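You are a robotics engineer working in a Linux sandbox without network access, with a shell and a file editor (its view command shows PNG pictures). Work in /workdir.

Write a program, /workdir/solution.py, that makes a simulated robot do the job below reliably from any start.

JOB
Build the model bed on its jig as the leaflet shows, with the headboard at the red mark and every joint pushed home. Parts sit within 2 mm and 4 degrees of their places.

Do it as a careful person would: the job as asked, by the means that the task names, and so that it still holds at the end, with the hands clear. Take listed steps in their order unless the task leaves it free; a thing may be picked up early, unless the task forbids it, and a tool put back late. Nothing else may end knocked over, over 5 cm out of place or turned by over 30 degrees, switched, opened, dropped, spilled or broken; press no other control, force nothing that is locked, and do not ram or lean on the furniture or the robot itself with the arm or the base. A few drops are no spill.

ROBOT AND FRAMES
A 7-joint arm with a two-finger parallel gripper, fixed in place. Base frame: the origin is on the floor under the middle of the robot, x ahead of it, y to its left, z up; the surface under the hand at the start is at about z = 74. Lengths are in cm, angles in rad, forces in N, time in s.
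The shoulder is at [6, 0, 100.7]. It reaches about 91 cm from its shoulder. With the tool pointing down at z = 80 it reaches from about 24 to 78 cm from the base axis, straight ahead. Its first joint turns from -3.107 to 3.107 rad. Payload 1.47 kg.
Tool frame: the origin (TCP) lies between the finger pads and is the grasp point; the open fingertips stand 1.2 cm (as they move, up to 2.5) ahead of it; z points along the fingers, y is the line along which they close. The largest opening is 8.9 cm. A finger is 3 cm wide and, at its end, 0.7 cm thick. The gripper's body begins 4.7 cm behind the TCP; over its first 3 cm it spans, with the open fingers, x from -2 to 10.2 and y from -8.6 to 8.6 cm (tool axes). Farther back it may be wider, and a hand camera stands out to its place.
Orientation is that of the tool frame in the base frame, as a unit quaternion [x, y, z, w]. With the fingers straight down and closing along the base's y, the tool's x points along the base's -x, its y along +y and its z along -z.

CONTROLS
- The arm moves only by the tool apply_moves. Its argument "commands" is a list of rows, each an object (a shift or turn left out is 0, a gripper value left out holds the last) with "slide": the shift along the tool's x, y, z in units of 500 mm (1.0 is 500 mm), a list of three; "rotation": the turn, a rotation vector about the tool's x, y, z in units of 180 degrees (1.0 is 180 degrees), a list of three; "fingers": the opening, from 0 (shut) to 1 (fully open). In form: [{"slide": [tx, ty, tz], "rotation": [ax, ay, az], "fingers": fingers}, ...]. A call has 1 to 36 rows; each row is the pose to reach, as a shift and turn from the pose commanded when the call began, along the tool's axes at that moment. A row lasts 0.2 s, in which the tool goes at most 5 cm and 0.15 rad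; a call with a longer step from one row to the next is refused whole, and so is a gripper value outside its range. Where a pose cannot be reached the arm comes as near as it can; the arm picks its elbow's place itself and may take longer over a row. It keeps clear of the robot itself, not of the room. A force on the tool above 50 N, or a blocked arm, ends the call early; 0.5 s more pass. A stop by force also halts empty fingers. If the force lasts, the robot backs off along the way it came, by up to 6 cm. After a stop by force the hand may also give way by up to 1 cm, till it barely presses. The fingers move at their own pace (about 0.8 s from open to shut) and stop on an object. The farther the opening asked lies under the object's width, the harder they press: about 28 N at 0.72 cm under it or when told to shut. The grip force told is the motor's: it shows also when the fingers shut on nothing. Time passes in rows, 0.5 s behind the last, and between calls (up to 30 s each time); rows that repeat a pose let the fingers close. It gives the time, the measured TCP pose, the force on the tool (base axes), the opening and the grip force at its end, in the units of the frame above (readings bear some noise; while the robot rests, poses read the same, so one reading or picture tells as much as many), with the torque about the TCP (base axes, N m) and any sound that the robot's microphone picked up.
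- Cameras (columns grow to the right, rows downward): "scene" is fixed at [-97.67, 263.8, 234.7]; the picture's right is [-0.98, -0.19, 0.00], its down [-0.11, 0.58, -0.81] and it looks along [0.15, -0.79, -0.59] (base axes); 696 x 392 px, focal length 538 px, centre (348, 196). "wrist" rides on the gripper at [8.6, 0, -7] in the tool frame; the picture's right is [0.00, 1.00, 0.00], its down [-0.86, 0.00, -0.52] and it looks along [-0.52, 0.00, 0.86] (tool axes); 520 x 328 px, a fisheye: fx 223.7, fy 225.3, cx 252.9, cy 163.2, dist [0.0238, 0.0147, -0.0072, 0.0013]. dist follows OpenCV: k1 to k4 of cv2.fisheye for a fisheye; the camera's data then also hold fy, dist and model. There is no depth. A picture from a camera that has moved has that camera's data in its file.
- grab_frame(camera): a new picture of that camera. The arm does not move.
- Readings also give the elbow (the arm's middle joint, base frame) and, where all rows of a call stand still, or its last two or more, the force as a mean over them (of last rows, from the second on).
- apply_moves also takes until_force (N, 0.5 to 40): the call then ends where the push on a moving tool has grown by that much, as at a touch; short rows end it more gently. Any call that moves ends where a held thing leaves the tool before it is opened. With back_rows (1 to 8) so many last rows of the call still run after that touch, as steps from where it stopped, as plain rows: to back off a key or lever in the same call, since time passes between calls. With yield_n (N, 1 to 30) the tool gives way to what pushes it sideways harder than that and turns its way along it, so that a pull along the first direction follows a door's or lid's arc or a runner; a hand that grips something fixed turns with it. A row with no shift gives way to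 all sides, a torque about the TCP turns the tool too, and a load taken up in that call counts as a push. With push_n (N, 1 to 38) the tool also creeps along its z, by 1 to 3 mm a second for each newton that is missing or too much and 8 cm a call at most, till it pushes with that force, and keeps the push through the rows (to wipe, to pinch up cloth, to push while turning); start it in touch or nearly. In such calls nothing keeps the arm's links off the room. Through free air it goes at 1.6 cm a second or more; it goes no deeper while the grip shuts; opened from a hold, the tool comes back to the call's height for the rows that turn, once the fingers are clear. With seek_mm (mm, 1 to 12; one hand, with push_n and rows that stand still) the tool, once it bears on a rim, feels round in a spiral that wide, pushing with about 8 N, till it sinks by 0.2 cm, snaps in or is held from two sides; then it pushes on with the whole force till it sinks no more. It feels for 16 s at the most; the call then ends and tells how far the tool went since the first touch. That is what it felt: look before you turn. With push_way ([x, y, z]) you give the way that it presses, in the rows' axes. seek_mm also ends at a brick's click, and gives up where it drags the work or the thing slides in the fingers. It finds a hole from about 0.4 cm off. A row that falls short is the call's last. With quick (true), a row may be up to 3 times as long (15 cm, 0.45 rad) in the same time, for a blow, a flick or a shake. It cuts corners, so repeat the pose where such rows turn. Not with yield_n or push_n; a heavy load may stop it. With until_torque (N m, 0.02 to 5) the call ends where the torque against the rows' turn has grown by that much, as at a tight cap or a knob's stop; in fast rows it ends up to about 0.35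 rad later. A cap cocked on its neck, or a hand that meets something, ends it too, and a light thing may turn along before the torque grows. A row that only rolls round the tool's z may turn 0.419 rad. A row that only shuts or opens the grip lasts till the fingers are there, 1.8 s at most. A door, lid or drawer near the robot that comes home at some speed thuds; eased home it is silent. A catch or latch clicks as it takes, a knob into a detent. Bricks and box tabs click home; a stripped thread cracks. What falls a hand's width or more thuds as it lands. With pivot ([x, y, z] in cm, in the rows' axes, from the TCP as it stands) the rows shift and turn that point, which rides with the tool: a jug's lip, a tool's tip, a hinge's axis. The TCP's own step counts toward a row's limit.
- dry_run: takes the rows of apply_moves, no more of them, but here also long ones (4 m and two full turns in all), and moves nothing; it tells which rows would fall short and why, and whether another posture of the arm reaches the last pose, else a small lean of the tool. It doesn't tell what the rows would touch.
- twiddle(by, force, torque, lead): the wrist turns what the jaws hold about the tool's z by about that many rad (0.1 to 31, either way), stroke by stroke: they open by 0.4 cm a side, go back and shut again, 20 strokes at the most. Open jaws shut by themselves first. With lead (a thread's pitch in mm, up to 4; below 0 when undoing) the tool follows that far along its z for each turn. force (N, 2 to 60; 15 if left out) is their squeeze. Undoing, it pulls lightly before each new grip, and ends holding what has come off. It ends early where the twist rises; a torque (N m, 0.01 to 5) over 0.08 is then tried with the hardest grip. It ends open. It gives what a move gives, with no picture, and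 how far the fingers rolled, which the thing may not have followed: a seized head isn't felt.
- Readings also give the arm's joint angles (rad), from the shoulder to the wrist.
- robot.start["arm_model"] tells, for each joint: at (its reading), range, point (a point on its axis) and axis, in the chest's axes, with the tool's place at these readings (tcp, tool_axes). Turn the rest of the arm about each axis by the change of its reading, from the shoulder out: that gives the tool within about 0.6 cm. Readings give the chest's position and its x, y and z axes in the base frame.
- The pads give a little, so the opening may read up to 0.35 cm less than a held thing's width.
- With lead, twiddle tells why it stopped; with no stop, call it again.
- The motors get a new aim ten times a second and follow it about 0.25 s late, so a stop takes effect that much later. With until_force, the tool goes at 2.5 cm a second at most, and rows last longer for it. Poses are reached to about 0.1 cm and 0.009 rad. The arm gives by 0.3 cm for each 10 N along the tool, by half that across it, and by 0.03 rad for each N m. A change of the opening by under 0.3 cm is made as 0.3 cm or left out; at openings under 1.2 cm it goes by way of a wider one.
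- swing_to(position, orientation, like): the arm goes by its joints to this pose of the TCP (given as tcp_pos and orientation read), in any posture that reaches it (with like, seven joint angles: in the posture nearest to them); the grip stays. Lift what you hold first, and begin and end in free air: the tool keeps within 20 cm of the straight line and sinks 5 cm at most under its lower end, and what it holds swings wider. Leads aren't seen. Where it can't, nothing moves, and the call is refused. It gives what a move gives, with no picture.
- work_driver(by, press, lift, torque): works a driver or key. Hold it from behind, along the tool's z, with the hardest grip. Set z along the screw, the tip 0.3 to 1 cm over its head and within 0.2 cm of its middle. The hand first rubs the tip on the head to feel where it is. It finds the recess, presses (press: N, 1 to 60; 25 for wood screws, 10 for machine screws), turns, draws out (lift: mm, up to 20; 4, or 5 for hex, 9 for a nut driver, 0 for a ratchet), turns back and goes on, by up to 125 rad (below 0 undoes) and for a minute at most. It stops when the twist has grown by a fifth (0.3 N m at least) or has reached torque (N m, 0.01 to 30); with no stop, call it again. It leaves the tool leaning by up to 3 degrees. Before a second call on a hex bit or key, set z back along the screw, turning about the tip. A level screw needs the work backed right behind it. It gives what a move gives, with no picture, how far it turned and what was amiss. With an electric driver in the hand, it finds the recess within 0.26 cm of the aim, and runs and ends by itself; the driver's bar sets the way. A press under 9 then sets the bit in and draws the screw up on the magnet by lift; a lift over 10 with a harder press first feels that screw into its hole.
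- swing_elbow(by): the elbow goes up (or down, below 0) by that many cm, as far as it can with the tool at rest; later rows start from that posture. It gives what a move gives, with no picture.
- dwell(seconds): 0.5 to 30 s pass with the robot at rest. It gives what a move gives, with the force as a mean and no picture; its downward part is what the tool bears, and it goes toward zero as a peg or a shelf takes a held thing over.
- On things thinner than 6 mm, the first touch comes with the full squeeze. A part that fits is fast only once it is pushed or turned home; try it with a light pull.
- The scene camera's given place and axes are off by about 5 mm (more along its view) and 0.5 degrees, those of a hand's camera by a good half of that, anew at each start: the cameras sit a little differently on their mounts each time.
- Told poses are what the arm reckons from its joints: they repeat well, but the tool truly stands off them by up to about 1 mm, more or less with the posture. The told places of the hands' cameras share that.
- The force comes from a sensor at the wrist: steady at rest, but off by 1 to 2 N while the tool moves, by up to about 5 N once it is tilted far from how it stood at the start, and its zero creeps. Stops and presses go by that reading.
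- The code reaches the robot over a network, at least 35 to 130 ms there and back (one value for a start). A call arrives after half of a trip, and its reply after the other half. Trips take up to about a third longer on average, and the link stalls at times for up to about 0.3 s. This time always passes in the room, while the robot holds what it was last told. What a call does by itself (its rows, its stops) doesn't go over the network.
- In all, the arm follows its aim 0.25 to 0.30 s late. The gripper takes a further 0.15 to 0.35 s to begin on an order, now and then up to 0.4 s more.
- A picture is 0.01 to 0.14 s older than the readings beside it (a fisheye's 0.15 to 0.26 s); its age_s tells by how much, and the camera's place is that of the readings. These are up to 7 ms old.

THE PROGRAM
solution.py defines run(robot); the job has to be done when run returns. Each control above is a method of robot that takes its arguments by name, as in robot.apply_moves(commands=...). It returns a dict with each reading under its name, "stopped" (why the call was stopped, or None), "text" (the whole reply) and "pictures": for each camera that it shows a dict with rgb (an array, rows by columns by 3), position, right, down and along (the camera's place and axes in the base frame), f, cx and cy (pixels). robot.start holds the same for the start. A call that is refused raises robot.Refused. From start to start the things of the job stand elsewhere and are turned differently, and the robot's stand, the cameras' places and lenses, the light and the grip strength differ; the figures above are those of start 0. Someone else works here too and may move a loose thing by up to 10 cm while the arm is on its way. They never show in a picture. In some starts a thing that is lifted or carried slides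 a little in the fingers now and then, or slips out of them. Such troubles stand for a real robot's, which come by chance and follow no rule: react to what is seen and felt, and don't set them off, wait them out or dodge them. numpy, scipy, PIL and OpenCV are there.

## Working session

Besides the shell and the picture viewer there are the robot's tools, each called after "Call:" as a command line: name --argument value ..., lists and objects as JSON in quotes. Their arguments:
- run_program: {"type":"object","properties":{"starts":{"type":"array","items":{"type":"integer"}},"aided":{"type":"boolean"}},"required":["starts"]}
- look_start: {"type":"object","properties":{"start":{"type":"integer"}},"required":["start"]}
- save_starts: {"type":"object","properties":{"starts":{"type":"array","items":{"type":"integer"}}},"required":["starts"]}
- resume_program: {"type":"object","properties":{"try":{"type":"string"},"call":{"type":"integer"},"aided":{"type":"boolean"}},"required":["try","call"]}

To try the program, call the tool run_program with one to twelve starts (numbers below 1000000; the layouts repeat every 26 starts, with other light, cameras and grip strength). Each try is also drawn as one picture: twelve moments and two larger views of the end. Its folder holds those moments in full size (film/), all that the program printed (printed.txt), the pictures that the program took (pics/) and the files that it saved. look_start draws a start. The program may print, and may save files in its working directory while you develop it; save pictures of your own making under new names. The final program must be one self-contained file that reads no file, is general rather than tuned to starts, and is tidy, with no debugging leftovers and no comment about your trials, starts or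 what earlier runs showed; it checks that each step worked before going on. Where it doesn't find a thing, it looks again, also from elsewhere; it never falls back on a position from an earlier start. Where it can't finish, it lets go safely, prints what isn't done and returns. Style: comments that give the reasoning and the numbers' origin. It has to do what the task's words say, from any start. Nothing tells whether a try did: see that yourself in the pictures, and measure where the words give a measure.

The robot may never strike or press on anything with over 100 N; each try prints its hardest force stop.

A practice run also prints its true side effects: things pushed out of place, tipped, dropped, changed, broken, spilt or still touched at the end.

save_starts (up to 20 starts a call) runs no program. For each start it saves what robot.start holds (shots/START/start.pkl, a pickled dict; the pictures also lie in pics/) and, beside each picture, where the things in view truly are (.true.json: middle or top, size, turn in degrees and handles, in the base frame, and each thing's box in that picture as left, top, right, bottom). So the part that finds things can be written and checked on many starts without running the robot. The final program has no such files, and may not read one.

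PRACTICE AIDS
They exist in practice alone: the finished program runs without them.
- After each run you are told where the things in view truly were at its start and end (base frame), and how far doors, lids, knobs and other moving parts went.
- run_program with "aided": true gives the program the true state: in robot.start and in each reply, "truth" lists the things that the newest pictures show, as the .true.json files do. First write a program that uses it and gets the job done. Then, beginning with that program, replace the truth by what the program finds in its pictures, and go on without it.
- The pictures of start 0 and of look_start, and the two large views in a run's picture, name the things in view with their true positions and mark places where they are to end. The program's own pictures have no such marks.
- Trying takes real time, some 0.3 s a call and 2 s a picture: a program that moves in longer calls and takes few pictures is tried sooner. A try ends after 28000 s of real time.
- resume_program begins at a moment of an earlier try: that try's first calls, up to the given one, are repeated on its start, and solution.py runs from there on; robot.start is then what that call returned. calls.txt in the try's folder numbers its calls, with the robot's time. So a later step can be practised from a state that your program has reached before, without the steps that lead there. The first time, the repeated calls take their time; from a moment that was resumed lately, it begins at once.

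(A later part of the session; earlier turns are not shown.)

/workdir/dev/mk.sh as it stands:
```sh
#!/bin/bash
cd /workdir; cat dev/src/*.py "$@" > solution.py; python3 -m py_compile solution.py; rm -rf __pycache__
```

```bash
cd /workdir && cat dev/src/40_arm.py dev/src/45_room.py dev/src/50_plan.py
```

```text
# ----------------------------------------------------------------------------------------------
# The arm
# ----------------------------------------------------------------------------------------------

class Trouble(Exception):
    """A step did not go as planned."""


class Kinematics:
    """The arm model of robot.start, for choosing grips and postures that the arm can reach."""

    def __init__(self, start):
        model = start["arm_model"]
        chest = frame(np.array(start["chest axes"], float).T, start["chest position"])
        self.rest, self.range = np.array(model["at"]), np.array(model["range"])
        self.axes = unit(np.array(model["axis"]) @ chest[:3, :3].T)
        self.points = carry(chest, model["point"])
        axes = Rotation.from_matrix(np.array(model["tool_axes"]).T).as_matrix()
        self.tool = chest @ frame(axes, model["tcp"])
        self.shoulder = self.points[1]
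        self.length = np.linalg.norm(np.diff(self.points[1::2], axis=0), axis=1).sum()
        self.wrist = carry(inverse(self.tool), self.points[5])

    def forward(self, joints):
        turns = Rotation.from_rotvec(self.axes * (joints - self.rest)[:, None]).as_matrix()
        pose, axes, points = np.eye(4), [], []
        for rot, axis, point in zip(turns, self.axes, self.points):
            axes.append(pose[:3, :3] @ axis)
            points.append(carry(pose, point))
            pose = pose @ frame(rot, point - rot @ point)
        return pose @ self.tool, np.array(axes), np.array(points)

    def bearing(self, position):
        return np.arctan2(position[..., 1] - self.shoulder[1], position[..., 0] - self.shoulder[0])

    def spare(self, pose):
        """How much farther the arm could stretch. The wrist joint lies on a circle round the tool's z."""
        x, y, z = np.einsum("...ij,...i->j...", pose[..., :3, :3], self.shoulder - pose[..., :3, 3])
        return self.length - np.hypot(np.hypot(x, y) - np.hypot(*self.wrist[:2]), z - self.wrist[2])

    def swivel(self, pose):
        """The tool's yaw, counted from the direction away from the shoulder. Joint 7 is at
        about minus this, so it must never pass through half a turn."""
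        return wrap(np.arctan2(pose[..., 0, 1], -pose[..., 1, 1]) - self.bearing(pose[..., :3, 3]))

    def solve(self, pose, joints=None):
        """Joint angles for a tool pose, in the plain elbow-up posture unless others are given
        to start from; None if there are none."""
        if joints is None:
            joints = [self.bearing(pose[:3, 3]), 0.5, 0, 1.6, 0, 1.0, -self.swivel(pose)]
        joints = np.array(joints, float)
        for _ in range(40):
            now, axes, points = self.forward(joints)
            # 30 cm of shift weigh as much as 1 rad of turn.
            error = np.r_[(pose[:3, 3] - now[:3, 3]) / 30, twist(pose @ inverse(now))[3:]]
            if np.abs(error).max() < 5e-4:
                return joints
            jacobian = np.vstack([np.cross(axes, now[:3, 3] - points).T / 30, axes.T])
            step = jacobian.T @ np.linalg.solve(jacobian @ jacobian.T + 1e-3 * np.eye(6), error)
            step *= min(1, 0.4 / np.abs(step).max())
            joints = np.clip(joints + step, self.range[:, 0] + 0.05, self.range[:, 1] - 0.05)
        return None


class Arm:
    """Moves the tool along straight lines and keeps the newest readings."""

    def __init__(self, robot):
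        self.robot = robot
        self.kinematics = Kinematics(robot.start)
        self.read(robot.start)
        self.aim = self.pose.copy()

    def read(self, reply):
        self.reply = reply
        self.pose = frame(Rotation.from_quat(reply["orientation"]).as_matrix(), reply["tcp_pos"])
        self.force = np.array(reply["contact_force"], float)
        self.opening = reply["grip_width"]
        self.joints = np.array(reply["joint angles"], float)

    def call(self, control, **arguments):
        try:
            self.read(getattr(self.robot, control)(**arguments))
        except self.robot.Refused as refusal:
            raise Trouble(f"the robot refused a move: {refusal}") from refusal

    def follow(self, poses, opening=None, **options):
        """One row for each pose. Returns None, or why the arm stopped on the way."""
        poses = list(poses)
        while poses:
            rows, sent, origin = [], [self.aim], inverse(self.aim)
            while poses and len(rows) < 36:
                step = twist(origin @ poses[0])
                if rows and np.linalg.norm(step[3:]) > 2.8:
                    break
                rows.append({"slide": (step[:3] / 50).tolist(), "rotation": (step[3:] / np.pi).tolist()})
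                if opening is not None:
                    rows[-1]["fingers"] = float(np.clip(opening / FULL_OPENING, 0, 1))
                sent.append(poses.pop(0))
            self.call("apply_moves", commands=rows, **options)
            why = self.reply["stopped"] or ("out of reach" if "out of reach" in self.reply["text"] else None)
            if why:
                self.aim = self.halted(sent)
                return why
            self.aim = sent[-1]
        return None

    def halted(self, sent):
        """After a stop, the pose commanded lies on the rows' line, as far along as the tool got."""
        points = np.array([pose[:3, 3] for pose in sent])
        way = unit(points[-1] - points[0])
        aim = shift(*(way * (way @ (self.pose[:3, 3] - points[0])))) @ sent[0]
        error = twist(inverse(aim) @ self.pose)
        return aim if np.abs(error[:3]).max() < 0.3 and np.abs(error[3:]).max() < 0.02 else self.pose.copy()

    def settle(self):
        """In free air the tool scatters evenly round the pose commanded, which tells where that is."""
        self.aim = self.aim @ untwist(0.5 * twist(inverse(self.aim) @ self.pose))

    def line(self, start, goal, step=4.0):
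        """Poses from start to goal, within the limits of a row (5 cm, 0.15 rad). The yaw goes
        the way round that joint 7 allows."""
        kin = self.kinematics
        yaws = [kin.swivel(p) + kin.bearing(p[:3, 3]) for p in (start, goal)]
        tilts = [turn(z=-yaw) @ frame(p[:3, :3]) for yaw, p in zip(yaws, (start, goal))]
        tilt = twist(inverse(tilts[0]) @ tilts[1])[3:]
        way = goal[:3, 3] - start[:3, 3]
        angle = abs(yaws[1] - yaws[0]) + np.linalg.norm(tilt)
        count = int(np.ceil(max(np.linalg.norm(way) / step, angle / 0.14, 1e-6)))
        return [shift(*(start[:3, 3] + k * way)) @ turn(z=yaws[0] + k * (yaws[1] - yaws[0]))
                @ tilts[0] @ turn(*(k * tilt)) for k in np.arange(1, count + 1) / count]

    def move(self, *goals, step=4.0, rest=0, **options):
        """Go through the goals and stay there for so many rows; returns like follow."""
        poses = [self.aim]
        for goal in goals:
            poses += self.line(poses[-1], goal, step)
        return self.follow(poses[1:] + poses[-1:] * rest, **options)

    def swing(self, goal):
        """Go by the joints, into the plain posture."""
        joints = self.kinematics.solve(goal)
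        if joints is None:
            raise Trouble("a pose is out of reach")
        self.call("swing_to", position=goal[:3, 3].tolist(), like=joints.tolist(),
                  orientation=Rotation.from_matrix(goal[:3, :3]).as_quat().tolist())
        self.aim = self.pose.copy()


# ----------------------------------------------------------------------------------------------
# Keeping clear of the room
# ----------------------------------------------------------------------------------------------

@functools.lru_cache(None)
def hand_points(opening, margin):
    """The outside of the hand in the tool frame, the fingers thickened by the margin. The body
    is as given, 0.3 cm larger: links (which close in with the fingers), housing, camera and flange."""
    # A finger counts as a wedge, from its 0.7 cm end to its hinge 6 cm up and 3.2 cm out.
    x, share, up = lattice((-1.5 - margin, 0, 0), (1.5 + margin, 1, 6.8), 0.4).T
    y = opening / 2 - margin + share * (0.7 + 0.42 * up + 2 * margin)
    fingers = [np.c_[x, side * y, tip_reach(opening) - up] for side in (-1, 1)]
    links = max(5.8, 4.5 + opening / 2)
    body = [((-2.3, -links, -7.7), (2.3, links, -4.4)), ((-4.1, -5.8, -15), (4.1, 5.8, -7.7)),
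            ((2.3, -4, -13), (10.7, 4, -4.4)), ((-4.5, -4.5, -20), (4.5, 4.5, -15))]
    # The wrist joint, 4.5 cm thick each way, lies 7.6 cm to any side of the tool's z.
    wrist = [(12 * np.cos(a), 12 * np.sin(a), z) for a in np.arange(0, 6.28, 0.1) for z in (-20, -25, -30)]
    return np.vstack(fingers + [lattice(low, high, 0.9) for low, high in body] + [wrist])


class Room:
    """The height of everything on the bench, as a map."""

    CELL = 0.1

    def __init__(self, plan, jig, parts):
        """Starts from what a plan at bench height shows besides the jig and the parts."""
        self.low, self.bench = plan.low, np.float32(plan.height)
        for thing in [jig] + parts:
            plan.erase(thing)
        redness, yellowness, lightness = np.moveaxis(cv2.blur(plan.tint, (3, 3)), -1, 0)
        x = plan.low[0] + plan.CELL * np.arange(plan.seen.shape[1])
        heights = np.zeros(plan.seen.shape, np.float32)
        # Wares such as trays count as 4 cm high (the tray is 3.5). What is dark in front of the parts is the floor.
        wares = (plan.red > 0.15) | ((lightness < -1) & (x > jig.centre[0] - 15))
        for patch in self._patches(wares & (cv2.erode(plan.unexplained, np.ones((7, 7))) > 0), 15, 1):
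            heights[patch] = 4
        # Leaflets stand at the back, leaning away at 60 degrees; paper is 0.12 bluer than the bench.
        for patch in self._patches((redness + yellowness < -0.085) & (lightness > -0.15) & (x > jig.centre[0] + 8), 3, 25):
            front = np.where(patch.any(1), x[patch.argmax(1)], x[-1]).astype(np.float32)
            rise = 1 + 1.9 * (x - cv2.erode(front[:, None], np.ones((21, 1))))
            heights = np.maximum(heights, rise.clip(max=35) * np.maximum.accumulate(patch, axis=1))
        scale = plan.CELL / self.CELL
        heights = cv2.dilate(heights.astype(np.float32), np.ones((3, 3)))
        self.clutter = self.bench + cv2.resize(heights, None, fx=scale, fy=scale, interpolation=cv2.INTER_NEAREST)
        # Between the places where the kit was laid out there is surely bench.
        self.used = self._fill(np.zeros(self.clutter.shape, np.uint8), np.vstack([t.corners() for t in parts]), 1) > 0

    def _fill(self, chart, points, value):
        cells = np.round((points[:, :2] - self.low) / self.CELL).astype(np.int32)
        return cv2.fillConvexPoly(chart, cv2.convexHull(cells), value)

    @staticmethod
    def _patches(mask, speck, gap):
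        """The mask as convex patches of 10 square cm or more, specks dropped and gaps bridged (cells)."""
        mask = cv2.morphologyEx(mask.astype(np.uint8), cv2.MORPH_OPEN, np.ones((speck, speck)))
        count, labels = cv2.connectedComponents(cv2.dilate(mask, np.ones((gap, gap))))
        for label in range(1, count):
            cells = np.argwhere((labels == label) & (mask > 0))[:, ::-1].astype(np.int32)
            if len(cells) * Plan.CELL ** 2 > 10:
                yield cv2.fillConvexPoly(np.zeros_like(mask), cv2.convexHull(cells), 1) > 0

    def heights(self, things):
        heights = self.clutter.copy()
        blocks = [carry(thing.pose, corners(*cell)) for thing in things for cell in thing.shape.cells]
        for block in sorted(blocks, key=lambda block: block[:, 2].max()):
            self._fill(heights, block, block[:, 2].max())
        return np.maximum(heights, self.clutter)

    def read(self, chart, points):
        index = np.round((points[:, :2] - self.low) / self.CELL).astype(int)
        index = np.clip(index, 0, np.array(chart.shape[::-1]) - 1)
        return chart[index[:, 1], index[:, 0]]

    def headroom(self, heights, points):
        """How far the lowest of the points is above whatever is under it."""
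        return (points[:, 2] - self.read(heights, points)).min()


# ----------------------------------------------------------------------------------------------
# Choosing grips and paths
# ----------------------------------------------------------------------------------------------

# part: the part's pose, turned by one of its symmetries; hold: the tool's pose in that frame;
# goal: the lay-by to take the part to, or None for its seat
Grip = collections.namedtuple("Grip", "cost part hold width opening goal")
LOOK_HEIGHT = 7.0       # from this far above its grip, the camera has a part's ends in view
WIDEST = 6.0            # leaves the fingers 1.4 cm a side
STOP_COST = 2.2         # a stop at a lay-by is about as bad as seating a part with a lean of 0.5 rad


@functools.lru_cache(None)
def grip_table(kind):
    """The grips tried on a part, as arrays in its frame: cost, tool pose, width, and the way that
    has to be up. Leaning the tool between the faces, or gripping off centre, brings far places
    within reach; leaning one way to take and the other way to put down turns a part over."""
    shape, rows = SHAPES[kind], []
    for axes in QUARTER_TURNS:
        block = frame(axes, shape.centre)       # x along the pads, y across them, z up
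        length, width, height = shape.extent(inverse(block))
        if width > WIDEST:
            continue
        spots = [x for x in np.arange(-9, 10) * 1.5 if x == 0 or abs(x) < length / 2 - 0.9]
        depths = {min(d, height - 0.2) for d in ((3.2, 2.2) if length < 4 else (2.0, 1.5, 1.1, 0.65))}
        # A slide along the pads shows only on an edge that runs across the top of the part.
        edges = carry(inverse(block), shape.points[np.abs(shape.tangents @ axes[:, 0]) < 0.5])
        marks = edges[edges[:, 2] > height / 2 - 0.01, 0]
        pads = np.stack(np.meshgrid(np.arange(-1.35, 1.5, 0.3), (0.05 - width / 2, width / 2 - 0.05),
                                    tip_reach(width) - np.arange(0.15, 3, 0.3)), -1)
        for lean in np.arange(-6, 8) * 0.15:
            tool = tool_pose((0, 0, 0), 0, lean) @ shift(z=-tip_reach(width))
            for along, depth in itertools.product(spots, depths):
                # The pads' lowest corner goes to the depth, and the middle of their hold on the spot.
                hold = block @ shift(along + 0.9 * np.sin(lean), 0, height / 2 - depth + 1.5 * abs(np.sin(lean))) @ tool
                area = shape.solid(carry(hold, pads)).sum((1, 2)).min() * 0.3 ** 2
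                # The picture ends 9.4 cm from an upright tool.
                blind = not ((marks > along - 1) & (marks < along + 9.4 + 8 * lean)).any()
                if area > 0.3:
                    cost = (along / 5) ** 2 + (max(depths) - depth) / 2 + 1.5 * blind + 0.2 / area
                    rows.append((cost, hold, width, axes[:, 2]))
    return [np.array(column) for column in zip(*rows)]


def turns_needed(shape, pose):
    """How many quarter turns between the fingers it takes to bring a part upright."""
    if max((pose @ symmetry)[2, 2] for symmetry in shape.symmetries) > 0.7:
        return 0
    up = np.abs(pose[2, :3]).argmax()
    return 1 if up < 2 and shape.size[1 - up] <= WIDEST else 2


class Planner:
    def __init__(self, arm, room, jig):
        self.arm, self.kinematics, self.room, self.jig = arm, arm.kinematics, room, jig

    def outward(self, pose, by):
        bearing = self.kinematics.bearing(pose[:3, 3])
        return shift(by * np.cos(bearing), by * np.sin(bearing)) @ pose

    def strain(self, tools, rise):
        """The cost of tool poses that are come at from so far above. Upright is best: the push
        then runs along the fingers. So are a wrist near its middle and an arm not quite stretched."""
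        spare = np.minimum(self.kinematics.spare(tools), self.kinematics.spare(shift(z=rise) @ tools))
        tilt, swivel = np.arccos(-tools[..., 2, 2].clip(-1, 1)), np.abs(self.kinematics.swivel(tools))
        cost = 4 * tilt ** 2 + 0.03 * swivel ** 4 + 0.2 * np.maximum(0, 2.5 - spare) ** 2
        return np.where((spare < 0.3) | (tilt > 1.1) | (swivel > 2.6), np.inf, cost)

    def clear(self, heights, tool, opening, margin=0.15):
        return self.room.headroom(heights, carry(tool, hand_points(round(opening, 1), margin))) > 0.05

    def reachable(self, heights, tool):
        """Whether the arm gets there with its forearm, 5 cm thick each way, clear as well."""
        joints = self.kinematics.solve(tool)
        if joints is None:
            return False
        elbow, wrist = self.kinematics.forward(joints)[2][[3, 5]]
        forearm = np.linspace(elbow, wrist, 8)[:, None] + lattice((-5, -5, -5), (5, 5, 5), 1)
        return self.room.headroom(heights, forearm.reshape(-1, 3)) > 0

    def grips(self, thing, heights, goals, rise):
        """For each goal that allows one, the easiest grip that takes the thing there."""
        table = grip_table(thing.kind)
        costs, holds, widths, _ = (column[table[3] @ thing.pose[2, :3] > 0.6] for column in table)
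        tools = thing.pose @ holds
        costs = costs + self.strain(tools, LOOK_HEIGHT)
        for blocked in thing.blocked_grips:
            costs += 2 * (np.abs(tools - blocked)[:, :3, 3].max(1) < 1.2)

        @functools.lru_cache(None)
        def play(k):
            """The most that the fingers can open beyond the part, or 0 if the hand has no room."""
            most = 0
            for spare in (0.5, 0.9, 1.6):
                hand = carry(tools[k], hand_points(round(widths[k] + spare, 1), 0))
                if not self.clear(heights, tools[k], widths[k] + spare) or thing.distance(hand).min() < 0.2:
                    break
                most = spare
            return most if most and self.reachable(heights, tools[k]) else 0

        for goal in goals:
            ends = np.array([goal @ symmetry @ holds for symmetry in thing.shape.symmetries])
            totals, best = costs + self.strain(ends, rise), None
            for s, k in np.argwhere(totals < np.inf)[totals[totals < np.inf].argsort()]:
                if best and best.cost <= totals[s, k]:
                    break
                if not (play(k) and self.clear(heights, ends[s, k], widths[k] + 0.6)):
                    continue
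                cost = totals[s, k] + 0.15 / play(k) ** 2
                if (not best or cost < best.cost) and self.reachable(heights, ends[s, k]):
                    symmetry = thing.shape.symmetries[s]
                    best = Grip(cost, thing.pose @ inverse(symmetry), symmetry @ holds[k],
                                widths[k], widths[k] + play(k), goal)
            if best:
                yield best

    def lay_bys(self, shape, heights, most_turns):
        """Free places near the jig to put a part down, those farthest from everything first."""
        free = (heights <= self.room.bench) & self.room.used
        space = cv2.distanceTransform(free.astype(np.uint8), cv2.DIST_L2, 3) * self.room.CELL
        spots = np.array([(x, y, 0) for x in range(-26, 9, 2) for y in range(-28, 29, 2)]) + self.jig.centre
        places = []
        for attitude, yaw in itertools.product(shape.attitudes, (0, np.pi / 4)):
            if turns_needed(shape, attitude) == most_turns:
                extent = shape.extent(attitude)
                pose = turn(z=yaw) @ attitude
                outline = carry(turn(z=yaw), lattice(-extent / 2 * (1, 1, 0), extent / 2 * (1, 1, 0), 1.5))
                room = self.room.read(space, (spots[:, None] + outline).reshape(-1, 3)).reshape(len(spots), -1).min(1)
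                while room.max() > 1.5:
                    x, y, _ = spots[room.argmax()]
                    places.append((room.max(), shift(x, y, self.room.bench + extent[2] / 2) @ pose))
                    room[np.hypot(*(spots[:, :2] - (x, y)).T) < 10] = 0
        return [pose for _, pose in sorted(places, key=lambda place: -place[0])]

    def first_grip(self, thing, heights, step, most_stops=3):
        """The first grip of the easiest way to the step's seat, with the cost of the whole way.
        A part that is far off, or lies the wrong way up, is put down and taken again on the way."""
        best = next(self.grips(thing, heights, [self.jig.pose @ step.seat], step.entry + 2), None)
        best = best and best._replace(goal=None)
        for stops in range(1, most_stops + 1):
            if best and best.cost < STOP_COST * stops:
                break
            ways = []
            # The last of three stops is upright and the one before on end; the first only brings it near.
            for grip in self.grips(thing, heights, self.lay_bys(thing.shape, heights, stops - 1)[:32], 2):
                onward = self.first_grip(Thing(thing.kind, grip.goal), heights, step, stops - 1)
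                if onward:
                    ways.append(grip._replace(cost=STOP_COST + grip.cost / 4 + onward.cost))
                if len(ways) == 8 // stops:
                    break
            best = min(ways + [best] * bool(best), key=lambda way: way.cost, default=None)
        return best

    def drag(self, thing, heights):
        """For a part that is out of reach or too close to something: the tool pose that presses
        on it with a corner of the shut fingers, and the way to slide it. None if there is none."""
        shape, up = thing.shape, np.abs(thing.pose[2, :3]).argmax()
        top = thing.centre + thing.pose[:3, up] * np.sign(thing.pose[2, up]) * shape.size[up] / 2
        length = shape.size.max() * (up != shape.size.argmax())
        presses = [shift(*(top + along * length * thing.lengthwise))
                   @ tool_pose((0, 0, 0), self.kinematics.bearing(top) + yaw, lean) @ shift(1.5, 0, -tip_reach(0))
                   for lean in (0.45, 0.75, 1.05) for along in (0, -0.2, 0.2, -0.4, 0.4) for yaw in (0, -0.6, 0.6, -1.2, 1.2)]
        presses = [tool for tool in presses if self.strain(tool, 2) < np.inf]
        core = carry(thing.pose, lattice(shape.low + 0.15, shape.high - 0.15, 0.5))
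        ways = []
        for angle, distance in itertools.product(np.arange(16) * np.pi / 8, (1.5, 3, 5, 8, 12)):
            way = distance * np.array([np.cos(angle), np.sin(angle), 0])
            shifts = [shift(*(share * way)) for share in np.linspace(0, 1, int(distance * 2))]
            on_bench = self.room.read(self.room.used, thing.centre[None] + way) or way @ (self.jig.centre - thing.centre) > 0
            if not (on_bench and all(self.room.headroom(heights, carry(step, core)) > -0.2 for step in shifts)):
                continue
            press = next((tool for tool in presses if self.strain(shifts[-1] @ tool, 2) < np.inf
                          and all(self.clear(heights, step @ tool, 0) for step in shifts[::2] + shifts[-1:])), None)
            if press is None or not self.reachable(heights, press):
                continue
            there = Thing(thing.kind, shifts[-1] @ thing.pose)
            grip = next(self.grips(there, heights, [there.pose], 2), None)
            # A part that is taller than it is long in that direction may tip. If no one drag
            # frees it, the one that brings it nearest is made.
            tipping = shape.size[up] / np.ptp(thing.corners() @ unit(way))
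            ways.append(((grip.cost if grip else np.linalg.norm(there.centre - self.kinematics.shoulder))
                         + distance / 4 + 3 * tipping, press, way))
        return min(ways, key=lambda way: way[0])[1:] if ways else None

    def within_reach(self, pose):
        for _ in range(60):
            if self.kinematics.spare(pose) > 0.3:
                break
            pose = self.outward(pose, -0.5)
        return pose

    def vantage(self, tool, things):
        """The tool pose, drawn in till it can be reached with the open hand well clear of everything."""
        heights = cv2.dilate(self.room.heights(things), np.ones((41, 41)))
        tool = self.within_reach(tool)
        while self.room.headroom(heights, carry(tool, hand_points(FULL_OPENING, 0))) < 2:
            tool = self.within_reach(shift(z=1) @ self.outward(tool, -0.7))
        return tool

    def path(self, goal, things, body, least):
        """Poses that take the body (points in the tool frame) up, across and down to the goal. On
        the way across it keeps 1.5 cm from all things, and as far above the least height."""
        heights = np.maximum(cv2.dilate(self.room.heights(things), np.ones((31, 31))), least)
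        start = self.arm.aim
        for rise, pull in sorted(itertools.product(range(0, 40, 2), (0, 8, 16)), key=sum):
            level = max(start[2, 3], goal[2, 3]) + rise
            ends = [self.within_reach(shift(z=level - pose[2, 3]) @ pose) for pose in (start, goal)]
            across = self.arm.line(*ends)
            bow = np.sin(np.pi * np.arange(1, len(across) + 1) / len(across))
            across = [self.outward(pose, -pull * k) for pose, k in zip(across, bow)]
            if all(self.room.headroom(heights, carry(pose, body)) > 1.5 for pose in ends[:1] + across):
                # The arm cuts corners by about one row, so it pauses above both ends.
                return ends[:1] * 2 + [self.within_reach(pose) for pose in across] + ends[1:] + [goal]
        raise Trouble("no free path")
```

```bash
cd /workdir && cat dev/src/60_build.py dev/src/70_run.py dev/dbg.py
```

```text
# ----------------------------------------------------------------------------------------------
# Building
# ----------------------------------------------------------------------------------------------

# Camera places 28 cm over the bench, with the hand's yaw and lean: three overlapping rows over
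# all that the arm can reach, then two views with the hand turned, which show up the mount's error.
SURVEY = [(40, -30, -0.4, 0.25), (40, -8, 0, 0.2), (40, 14, 0, 0.2), (38, 36, 0.2, 0.25), (36, 58, 0.5, 0.25),
          (54, 60, 0.4, 0.5), (53, 42, 0.2, 0.4), (54, 24, 0, 0.35), (54, 2, 0, 0.35), (54, -22, -0.2, 0.4),
          (62, -42, -0.4, 0.55), (71, -24, -0.2, 0.5), (71, -4, 0, 0.5), (70, 16, 0, 0.5), (67, 38, 0.2, 0.55),
          (54, 26, 1.7, 0), (54, 2, -1.4, 0)]
BENCH_HEIGHT = 74.0
HOME = 0.14         # a seated part reads up to 0.07 cm high, one caught in a lead-in 0.17 cm and more
TOLERANCE = 0.2     # the job's 2 mm ...
MOST_TURN = 0.07    # ... and 4 degrees
ATTEMPTS = 12       # for one step


class Builder:
    def __init__(self, robot):
        self.robot, self.arm = robot, Arm(robot)
        self.camera = Camera(robot.start["pictures"]["wrist"], self.arm.pose)
        self.jig = self.surveyed = self.room = self.planner = None
        self.loose, self.built = [], {}     # the parts on the bench, and those seated by step
        self.held = self.hold = None        # the part in the fingers, and the tool's pose in its frame
        self.width = 0                      # of the part between the fingers
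        self.lost_at = None                 # where a part was last seen that has to be looked for
        self.reseated = collections.Counter()

    @property
    def assembly(self):
        return [self.jig, *self.built.values()]

    @property
    def scene(self):
        return self.assembly + self.loose

    def others(self, thing):
        return [other for other in self.scene if other is not thing]

    def around(self, thing, reach=15):
        return [thing] + [other for other in self.others(thing) if other.distance(thing.centre) < reach]

    def missing(self):
        known = collections.Counter(thing.kind for thing in self.scene)
        return list((collections.Counter(step.kind for step in STEPS) - known).elements())

    # ---- Looking ----

    def look(self):
        # A picture is up to 0.26 s old; the rest at the end of each move covers that.
        picture = self.robot.grab_frame(camera="wrist")["pictures"]["wrist"]
        return View(self.camera, picture["rgb"], self.arm.pose, self.arm.opening)

    def camera_at(self, x, y, z, yaw, lean):
        tool = tool_pose((0, 0, 0), yaw, lean)
        return shift(*((x, y, z) - carry(tool, self.camera.mount[:3, 3]))) @ tool

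    def survey(self):
        """Find the jig, the parts and whatever else is in the way. If something is missed, the
        round is made again from a few centimetres aside."""
        arm, views = self.arm, []
        arm.move(shift(z=max(0, BENCH_HEIGHT + 28 - arm.pose[2, 3])) @ arm.aim, opening=FULL_OPENING)
        arm.swing(tool_pose((44, np.clip(arm.pose[1, 3], -15, 15), BENCH_HEIGHT + 30), 0, 0.2))
        for aside in (0, -7, 7):
            for x, y, yaw, lean in SURVEY:
                arm.move(self.camera_at(x - abs(aside) / 2, y + aside, BENCH_HEIGHT + 28, yaw, lean), step=4.8, rest=1)
                views.append(self.look())
            dump("survey", views)  #D
            self.jig = find_jig(views, BENCH_HEIGHT)
            if self.jig is None:
                continue
            fit(views, [Body([self.jig], (1, 1, 0.5, 0.001, 0.001, 0.1))], [self.jig],
                (12, 10, 8, 6, 5, 4, 3, 3, 2), calibrate=True)
            bench = self.jig.pose[2, 3]
            self.loose = search(views, Plan(views, *BENCH_AREA, bench + 0.9), bench,
                                [step.kind for step in STEPS], [self.jig])
            log("survey", len(self.loose))  #D
            if len(self.loose) == len(STEPS):
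                break
        if self.jig is None or not self.loose or not borne_out(views, self.jig, self.scene):
            raise Trouble("the jig and the kit were not found")
        fit(views, [Body([thing], (1, 1, 0.5, 0.003, 0.003, 0.1)) for thing in self.scene], self.scene,
            (6, 5, 4, 3, 3, 2, 2, 2, 2), calibrate=True)
        for thing in self.loose:
            self.tell_side(nearest_views(views, thing, 6), thing)
        self.surveyed = self.jig.pose
        self.room = Room(Plan(views, *BENCH_AREA, self.jig.pose[2, 3]), self.jig, self.loose)
        self.planner = Planner(arm, self.room, self.jig)
        log("survey", twist(self.jig.pose), self.camera.mount[:3, 3])  #D

    def tell_side(self, views, thing):
        """Turn a part over or end for end if its pockets show that way. Says whether it did."""
        shape, rest = thing.shape, self.around(thing)[1:]
        before, gains = merit(views, thing, rest + [thing]), []
        for axes in QUARTER_TURNS:
            flip = frame(axes, shape.centre) @ shift(*-shape.centre)
            if (shape.extent(flip) == shape.size).all() and not any(np.allclose(flip, same) for same in shape.symmetries):
                turned = Thing(thing.kind, thing.pose @ flip)
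                # Turning over is the less likely, so it takes clear evidence.
                doubt = 1 if turned.pose[2, 2] > thing.pose[2, 2] - 1 else 12
                gains.append((merit(views, turned, rest + [turned]) - before - doubt, turned.pose))
        gain, pose = max(gains, key=lambda option: option[0], default=(0, None))
        if gains and gain > -6: log(f"  side {thing.kind} {gain:.1f}")  #D
        if gain > 0:
            thing.pose = pose
        return gain > 0

    def look_round(self, place):
        """Five views of a place, from around it."""
        views = []
        for dx, dy, yaw in ((-3, -9, -0.3), (7, -6, -0.2), (7, 6, 0.2), (-3, 9, 0.3), (-9, 0, 0)):
            spot = place[:2] + (dx, dy)
            yaw += self.arm.kinematics.bearing(spot) / 2
            tool = self.camera_at(*spot, self.room.bench + 24, yaw, 0.3 if np.hypot(*spot) < 62 else 0.5)
            self.travel(self.planner.vantage(tool, self.scene), FULL_OPENING)
            views.append(self.look())
            snap(views[-1], self.scene)  #D
        return views

    def find_again(self):
        """Look round the place where a part went missing, then farther and farther from it,
        till all parts are accounted for."""
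        place, views = self.lost_at, []
        for dx, dy in ((0, 0), (-12, 12), (-12, -12), (8, 16), (8, -16), (-12, 32), (-12, -32)):
            views += self.look_round(place + (dx, dy, 0))
            self.take_stock(views)
            area = place[:2] - 45, place[:2] + 45
            if self.missing():
                plan = Plan(views, *area, self.room.bench + 0.7)
                self.loose += search(views, plan, self.room.bench, self.missing(), self.scene, any_way=True)
            log(" find again", place, self.missing())  #D
            if not self.missing():
                break
        self.lost_at = None

    def take_stock(self, views):
        """Forget the parts that are no longer where they were; a seated one that has only been
        disturbed counts as loose again. Parts that others rest on cannot have moved by themselves."""
        self.find_work(views, self.jig.centre)
        for thing in list(self.loose):
            near, around = nearest_views(views, thing, 4), self.around(thing)
            if evidence(near, thing, around)[1].sum() > 150 and not borne_out(near, thing, around):
                before = thing.pose
                refine(near, thing, around, LYING)
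                if not borne_out(near, thing, around):
                    thing.pose = before
                    if gone(near, thing, around) or thing.distance(views[0].pose[:3, 3]) < 28:
                        log("  FORGET", thing.kind, thing.centre, evs(near, thing, around))  #D
                        self.loose.remove(thing)
        for name, thing in list(self.built.items()):
            later = [other for other in self.built.values() if other.pose[2, 3] > thing.pose[2, 3] + 0.1
                     or (other.kind[-4:] == "rail" and other.kind != thing.kind == "side rail")]
            if any(thing.distance(carry(other.pose, other.shape.points)).min() < 0.1 for other in later):
                continue
            near = nearest_views(views, thing, 5)
            if evidence(near, thing, self.scene)[1].sum() > 150 and self.reseated[name] < 3:
                seen, right = self.measure(near, thing)
                if not right:
                    log("  UNSEATED", name)  #D
                    self.reseated[name] += 1
                    del self.built[name]
                    self.loose += [seen] * bool(seen)

    def measure(self, views, thing):
        """A seated part as it is seen (None if it is not), and whether that is within the tolerance."""
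        seen = Thing(thing.kind, thing.pose)
        scene = self.others(thing) + [seen]
        refine(views, seen, scene, (0.2, 0.2, 0.15, 0.02, 0.02, 0.02))
        off, turned = seen.centre - thing.centre, np.linalg.norm(twist(inverse(thing.pose) @ seen.pose)[3:])
        log(f"  measure {thing.kind} {len(views)}", off, f"{turned:.3f}", evs(views, seen, scene))  #D
        if not borne_out(views, seen, scene):
            return None, False
        # It cannot be lower than its seat, and one end can be high without the middle showing it.
        lift = (seen.corners() - thing.corners())[:, 2].max()
        return seen, np.hypot(*off[:2]) < TOLERANCE and lift < TOLERANCE and turned < MOST_TURN

    def find_work(self, views, near):
        """The tool stands up to a millimetre off its reading, by an amount that depends on the
        posture; so the work is fitted afresh, as it appears from here."""
        back = self.surveyed @ inverse(self.jig.pose)
        for thing in self.assembly:
            thing.pose = back @ thing.pose
        body = Body(self.assembly, (0.15, 0.15, 0.1, 0.002, 0.002, 0.004), shift(*near))
        fit(views, [body], self.scene + [self.held] * bool(self.held), (6, 4, 3, 2, 2, 2))
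        return body.moved  #D

    def sight(self):
        """Find the held part, which may have slid in the fingers, and the work in one picture.
        Says whether the part was made out."""
        view, held, tool = self.look(), self.held, self.arm.pose
        pads = tool @ shift(z=tip_reach(self.arm.opening) - 1)
        expected, give = tool @ inverse(self.hold), (0.5, 0.08, 0.4, 0.01, 0.08, 0.005)
        held.pose = expected
        refine([view], held, [held], give, pads)
        if not borne_out([view], held, [held]):
            guesses = []
            for tilt, sink in itertools.product(np.arange(-5, 6) * 0.12, (0, 0.6, 1.2)):
                guess = Thing(held.kind, shift(z=-sink) @ pads @ turn(y=tilt) @ inverse(pads) @ expected)
                refine([view], guess, [guess], give, pads)
                guesses.append((merit([view], guess, [guess]), guess.pose))
            held.pose = max(guesses, key=lambda guess: guess[0])[1]
            log("  HAND searched")  #D
        work = self.find_work([view], held.centre)
        snap(view, self.assembly + [held])  #D
        log("  hand", twist(inverse(pads) @ held.pose @ inverse(expected) @ pads), "work", work[:3], evs([view], held, [held]))  #D
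        if not borne_out([view], held, [held]):
            return False
        self.hold = inverse(held.pose) @ tool
        return True

    # ---- Moving ----

    def move(self, *goals, **options):
        """A move with a check that the part is still in the fingers; returns why it stopped."""
        why = self.arm.move(*goals, **options)
        if self.held and abs(self.arm.opening - self.width) > 0.4:
            log("  DROP", self.held.kind, why, self.arm.opening, self.arm.pose[:3, 3], self.arm.reply["clock"])  #D
            self.lost_at, self.held = carry(self.arm.pose @ inverse(self.hold), self.held.shape.centre), None
            # What fell may lie anywhere below, so the hand goes straight up before anything else.
            self.arm.move(self.planner.within_reach(shift(z=LOOK_HEIGHT) @ self.arm.aim), step=2, opening=self.width + 0.7)
            raise Trouble("a part slipped out of the fingers")
        return why

    def travel(self, goal, opening=None):
        arm = self.arm
        body = hand_points(round(max(arm.opening, opening or 0), 1), 0)
        if self.held:
            shape = self.held.shape
            body = np.vstack([body, carry(inverse(self.hold), lattice(shape.low, shape.high, 1))])
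        # Loose parts may have been moved, so the way leads above the tallest of them throughout.
        least = max([self.room.bench] + [thing.corners()[:, 2].max() for thing in self.loose])
        why = self.move(*self.planner.path(goal, self.scene, body, least), step=4.8, rest=1, opening=opening)
        if why:
            log("  TRAVEL", why, arm.pose[:3, 3], arm.joints)  #D
            # The elbow may have wandered to where a joint's limit is in the way: start afresh from high up.
            high = self.planner.within_reach(shift(z=self.room.bench + 32 - arm.aim[2, 3]) @ arm.aim)
            self.move(shift(z=2) @ arm.aim, high, step=2)
            if why == "out of reach":
                arm.swing(self.planner.within_reach(shift(z=high[2, 3] - goal[2, 3]) @ goal))
                why = self.move(*self.planner.path(goal, self.scene, body, least), step=3, rest=1, opening=opening)
        if why:
            raise Trouble(f"stopped on the way: {why}")
        arm.settle()

    def align(self, pose):
        """Bring the held part to the pose. The arm lands within about half a millimetre of its
        aim, which is all the play that the joints have, so it corrects by its readings."""
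        arm, shape = self.arm, self.held.shape
        foot = corners(shape.low, shape.high)[::2]
        for _ in range(4):
            now = arm.pose @ inverse(self.hold)
            miss = np.abs(carry(inverse(pose) @ now, foot) - foot).max(0)
            if miss[:2].max() < 0.06 and miss[2] < 0.2:
                break
            self.move(pose @ inverse(now) @ arm.aim, step=1, rest=1)
        log("  align", _, twist(inverse(pose) @ arm.pose @ inverse(self.hold)))  #D

    def above(self, pose):
        """How far the held part is above the pose."""
        centre = self.held.shape.centre
        return carry(self.arm.pose @ inverse(self.hold), centre)[2] - carry(pose, centre)[2]

    def lower(self, pose, force):
        """Straight down till the part bears with the force; returns how far above the pose that is.
        At 1.25 cm a second the stop's lag adds about 4 N."""
        why = self.move(shift(z=-self.above(pose) - 1) @ self.arm.aim, step=0.25, rest=1, until_force=force)
        log("  lower", why and why[:18], twist(inverse(pose) @ self.arm.pose @ inverse(self.hold)), self.arm.force)  #D
        return self.above(pose)

    # ---- Handling ----

    def look_closely(self, thing):
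        """From just above a loose part: see that it and its neighbours lie as believed."""
        views, around = [self.look()], self.around(thing)
        for other in around:
            if other in self.loose and (other is thing or evidence(views, other, around)[1].sum() > 100):
                before = other.pose
                refine(views, other, around, (0.3, 0.3, 0.05, 0.004, 0.004, 0.03))
                if other is thing or not borne_out(views, other, around):  #D
                    log("  see", other.kind, other is thing, evs(views, other, around))  #D
                if not borne_out(views, other, around):
                    other.pose = before
                    if other is thing or gone(views, other, around):
                        snap(views[0], around)  #D
                        self.lose(other)
                        raise Trouble("a part is not where it was")
        snap(views[0], around)  #D
        if self.tell_side(views, thing):
            raise Trouble("a part lies the other way round")

    def lose(self, thing):
        self.lost_at = thing.centre
        self.loose.remove(thing)

    def pick(self, thing, grip):
        arm, planned = self.arm, thing.pose
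        self.travel(shift(z=LOOK_HEIGHT) @ grip.part @ grip.hold, grip.opening)
        self.look_closely(thing)
        part = thing.pose @ inverse(planned) @ grip.part
        tool = part @ grip.hold
        if not self.planner.clear(self.room.heights(self.others(thing)), tool, grip.opening, 0.05):
            raise Trouble("the fingers have no room")
        over = thing.corners()[:, 2].max() + 1 - carry(tool, hand_points(round(grip.opening, 1), 0))[:, 2].min()
        why = (arm.move(shift(z=min(over, LOOK_HEIGHT)) @ tool, step=3)
               or arm.move(tool, step=0.4, rest=1, until_force=5))
        if why:
            thing.blocked_grips.append(tool)
        else:
            arm.follow([arm.aim], opening=0)
        log(" pick", thing.kind, f"cost {grip.cost:.1f} tilt {np.arccos(-tool[2, 2].clip(-1, 1)):.2f} moved", twist(inverse(planned) @ thing.pose)[[0, 1, 5]], why and why[:60], "w", arm.opening, arm.reply["finger_force"], arm.pose[:3, 3] - tool[:3, 3])  #D
        self.loose.remove(thing)
        self.held, self.hold, self.width = thing, inverse(part) @ arm.pose, grip.width
        thing.pose = part
        # Someone may have moved it even while the hand came down.
        if why or abs(arm.opening - grip.width) > 0.3 or not self.sight():
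            thing.pose, self.lost_at = part, thing.centre
            self.loose.append(thing)
            self.let_go(grip.opening)
            raise Trouble("the grip missed")

    def let_go(self, opening):
        self.held = None
        self.arm.follow([self.arm.aim], opening=opening)
        self.arm.move(self.planner.within_reach(shift(z=LOOK_HEIGHT) @ self.arm.aim), step=2, rest=1)

    def drag(self, thing, tool, way):
        """Slide a part over the bench under a fingertip. Pressing 0.15 cm past the touch gives
        about 3 N, and the part lags some 0.3 cm behind the hand."""
        arm = self.arm
        self.travel(self.planner.within_reach(shift(z=LOOK_HEIGHT) @ tool), 0)
        arm.move(shift(z=2) @ tool, shift(z=0.8) @ tool, step=2)
        touched = arm.move(shift(z=-0.7) @ tool, step=0.25, rest=1, until_force=4)
        log(" drag", thing.kind, way, touched and touched[:20], arm.pose[:3, 3] - tool[:3, 3])  #D
        if touched:
            pressed = shift(z=-0.15) @ arm.aim
            arm.move(pressed, rest=1)
            arm.move(shift(*(way + 0.3 * unit(way))) @ pressed, step=0.5, rest=1, until_force=15)
        self.lose(thing)
        arm.move(self.planner.within_reach(shift(z=LOOK_HEIGHT) @ arm.aim), step=2)
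        self.find_again()

    def set_down(self, place):
        held = self.held
        self.travel(shift(z=2) @ place @ self.hold)
        if not self.sight():
            self.lost_at = place[:3, 3]
        self.move(shift(z=0.5) @ place @ self.hold, step=1, rest=1, until_force=6)
        if abs(self.lower(place, 3)) > 0.5:
            self.lost_at = place[:3, 3]
        held.pose, held.blocked_grips = place, []
        self.loose.append(held)
        self.let_go(self.width + 1)

    def put_aside(self):
        """Put the held part down on a free place, upright if the grip allows it."""
        shape, heights = self.held.shape, self.room.heights(self.scene)
        for turns in range(3):
            places = [(self.planner.strain(place @ symmetry @ self.hold, 2), place @ symmetry)
                      for place in self.planner.lay_bys(shape, heights, turns)[:32] for symmetry in shape.symmetries]
            for cost, place in sorted(places, key=lambda option: round(min(option[0], 99))):
                tool = place @ self.hold
                if cost < np.inf and self.planner.clear(heights, tool, self.width + 1) and self.planner.reachable(heights, tool):
                    return self.set_down(place)
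        raise Trouble("there is no place to put the part down")

    def fetch(self, step):
        """Take a part for the step, in a grip that can seat it; by way of lay-bys if need be."""
        for _ in range(6):
            things = [thing for thing in self.loose if thing.kind == step.kind]
            if not things:
                self.lost_at = self.jig.centre
                raise Trouble(f"no {step.kind} was found")
            # One that has fallen onto something is in the way, so it comes first.
            things = [thing for thing in things if thing.centre[2] - np.ptp(thing.corners()[:, 2]) / 2 > self.room.bench + 0.5
                      or np.abs(thing.pose[2, :3]).max() < 0.999] or things
            heights = {thing: self.room.heights(self.others(thing)) for thing in things}
            for most_stops in range(4):
                ways = [(self.planner.first_grip(thing, heights[thing], step, most_stops), thing) for thing in things]
                grip, thing = min(ways, key=lambda way: way[0].cost if way[0] else np.inf)
                if grip and grip.cost < STOP_COST * (most_stops + 1):
                    break
            if grip is None:
                drags = ((thing, self.planner.drag(thing, heights[thing])) for thing in things)
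                thing, drag = next((option for option in drags if option[1]), (None, None))
                if drag is None:
                    break
                self.drag(thing, *drag)
                continue
            self.pick(thing, grip)
            if grip.goal is None:
                return
            self.set_down(grip.goal)
            if self.lost_at is not None:
                self.find_again()
        raise Trouble(f"the {step.kind} cannot be gripped")

    def seat(self, step):
        """Slide the held part into its joints and push it home. The joints have short lead-ins, on
        which a part can wedge: a small circle under a light push frees it; if not, look again."""
        arm, held = self.arm, self.held
        self.travel(shift(z=step.entry + 1.2) @ self.jig.pose @ step.seat @ self.hold)
        height = step.entry + 0.3
        for attempt, radius in enumerate((0.1, 0.12, 0.18, 0.25)):
            if not self.sight():
                raise Trouble("the part in the fingers cannot be made out")
            seat = self.jig.pose @ step.seat
            if not (self.planner.clear(self.room.heights(self.scene), seat @ self.hold, arm.opening + 0.4, 0)
                    and self.planner.strain(seat @ self.hold, height) < np.inf):
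                raise Trouble("the part has slid too far in the fingers")
            self.align(shift(z=height) @ seat)
            checkpoint(self, "hover")  #D
            left = self.lower(seat, 7)
            for _ in range(2):      # cross rails and posts have two lead-ins, one below the other
                if left > HOME:
                    centre = shift(z=-0.35) @ arm.aim
                    self.move(*(shift(radius * np.cos(a), radius * np.sin(a)) @ centre
                                for a in np.arange(9) * np.pi / 4), centre)
                    log("  WIGGLE", self.above(seat), arm.force)  #D
                    if self.above(seat) > max(left - 0.15, HOME):
                        break
                    left = self.lower(seat, 7)
            # One picture tells a part's depth in the fingers only to about 0.3 cm; so one that stops
            # that little short for the second time is let go of, and the check decides.
            if left < (0.35 if attempt else HOME):
                self.let_go(self.width + 0.7)
                held.pose = seat
                self.built[step.name] = held
                return left < HOME
            height = min(left + 0.6, step.entry + 0.3)
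            self.move(shift(z=height - self.above(seat) + 0.3) @ arm.aim, step=0.5, rest=1)
        raise Trouble("the part does not go in")

    def check(self, step, felt_home):
        """With the hand lifted, the part has to show where it belongs. In doubt, look from all round."""
        views, thing = [self.look()], self.built[step.name]
        self.find_work(views, thing.centre)
        snap(views[0], self.assembly)  #D
        if not (self.measure(views, thing)[1] and felt_home):
            self.take_stock(self.look_round(thing.centre))
            if step.name not in self.built:
                self.lost_at = thing.centre if self.missing() else None
                raise Trouble("the part does not sit right")

    def build(self):
        """Always the first step of the leaflet that is not done, till none is left and all looks right."""
        troubles = collections.Counter()
        while True:
            step = next((step for step in STEPS if step.name not in self.built), None)
            name = step.name if step else "last look"
            log(name, self.arm.reply["clock"]); checkpoint(self, "step")  #D
            try:
                if self.held:
                    self.put_aside()
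                elif self.lost_at is not None:
                    self.find_again()
                elif step:
                    self.fetch(step)
                    self.check(step, self.seat(step))
                else:
                    self.take_stock(self.look_round(self.jig.centre))
                    if len(self.built) == len(STEPS):
                        return
            except Trouble as trouble:
                log(" TROUBLE", trouble)  #D
                print(f"{name}: {trouble}")
                troubles[name] += 1
                if troubles[name] == ATTEMPTS:
                    return

    def withdraw(self):
        """Leave nothing in the fingers, and the hand high above the bench."""
        arm = self.arm
        if self.held:
            try:
                self.put_aside()
            except Trouble:
                arm.move(shift(z=self.room.bench - arm.aim[2, 3]) @ arm.aim, step=0.4, until_force=3)
                self.let_go(self.width + 1)
        if self.planner:
            arm.move(self.planner.within_reach(shift(z=max(0, self.room.bench + 28 - arm.aim[2, 3])) @ arm.aim))


def run(robot):
    robot = Counted(robot)  #D
    builder = Builder(robot)
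    for stage in ((builder.survey, builder.build), (builder.withdraw,)):
        try:
            for action in stage:
                action()
        except Trouble as trouble:
            print(f"Stopped: {trouble}")
    undone = [step.name for step in STEPS if step.name not in builder.built]
    print("Not done: " + ", ".join(undone) if undone else "The bed is built.")
import pickle
np.set_printoptions(precision=3,suppress=True,linewidth=200)
LOG=open('log.txt','w'); NS=[0]; NC=[0]
def log(*a): print(*a,file=LOG,flush=True)
def dump(name,views): pickle.dump([(v.image.astype(np.uint8),v.tool) for v in views],open(name+'.pkl','wb'))
def snap(v,things):
    NS[0]+=1
    pickle.dump((v.image.astype(np.uint8),v.tool,v.camera.mount,v.opening,[(t.kind,t.pose) for t in things]),open(f'v{NS[0]:03d}.pkl','wb'))
    log(f'   [v{NS[0]} call {NC[0]}]')
def checkpoint(b,tag):
    T=lambda t:None if t is None else (t.kind,t.pose)
    pickle.dump(dict(jig=T(b.jig),loose=[T(t) for t in b.loose],built={k:T(t) for k,t in b.built.items()},held=T(b.held),hold=b.hold,width=b.width,lost_at=b.lost_at,aim=b.arm.aim,reply={k:v for k,v in b.arm.reply.items() if k not in('pictures','truth')},
      cam=b.camera.__dict__,surveyed=b.surveyed,kin=b.arm.kinematics.__dict__),open(f'c{NC[0]:04d}.pkl','wb'))
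    if not hasattr(b,'roomsaved'):
        b.roomsaved=1; np.savez_compressed('room.npz',**b.room.__dict__)
    log(f'   <checkpoint {tag} call {NC[0]}>')
class Counted:
    def __init__(s,r): s.r=r; s.start=r.start; s.Refused=r.Refused
    def __getattr__(s,n):
        def f(**k):
            NC[0]+=1
            return getattr(s.r,n)(**k)
        return f
def evs(views,t,scene):
    f,e=evidence(views,t,scene); return f'ev {f[0]:.0f}/{e[0]:.0f} {f[1]:.0f}/{e[1]:.0f}'
```

```bash
cd /workdir && dev/mk.sh dev/dbg.py && wc -l solution.py && df -h . | tail -1 && du -sh runs
```

```text
1606 solution.py
/dev/vda        252G  2.2G   79G   3% /
791M	runs
```

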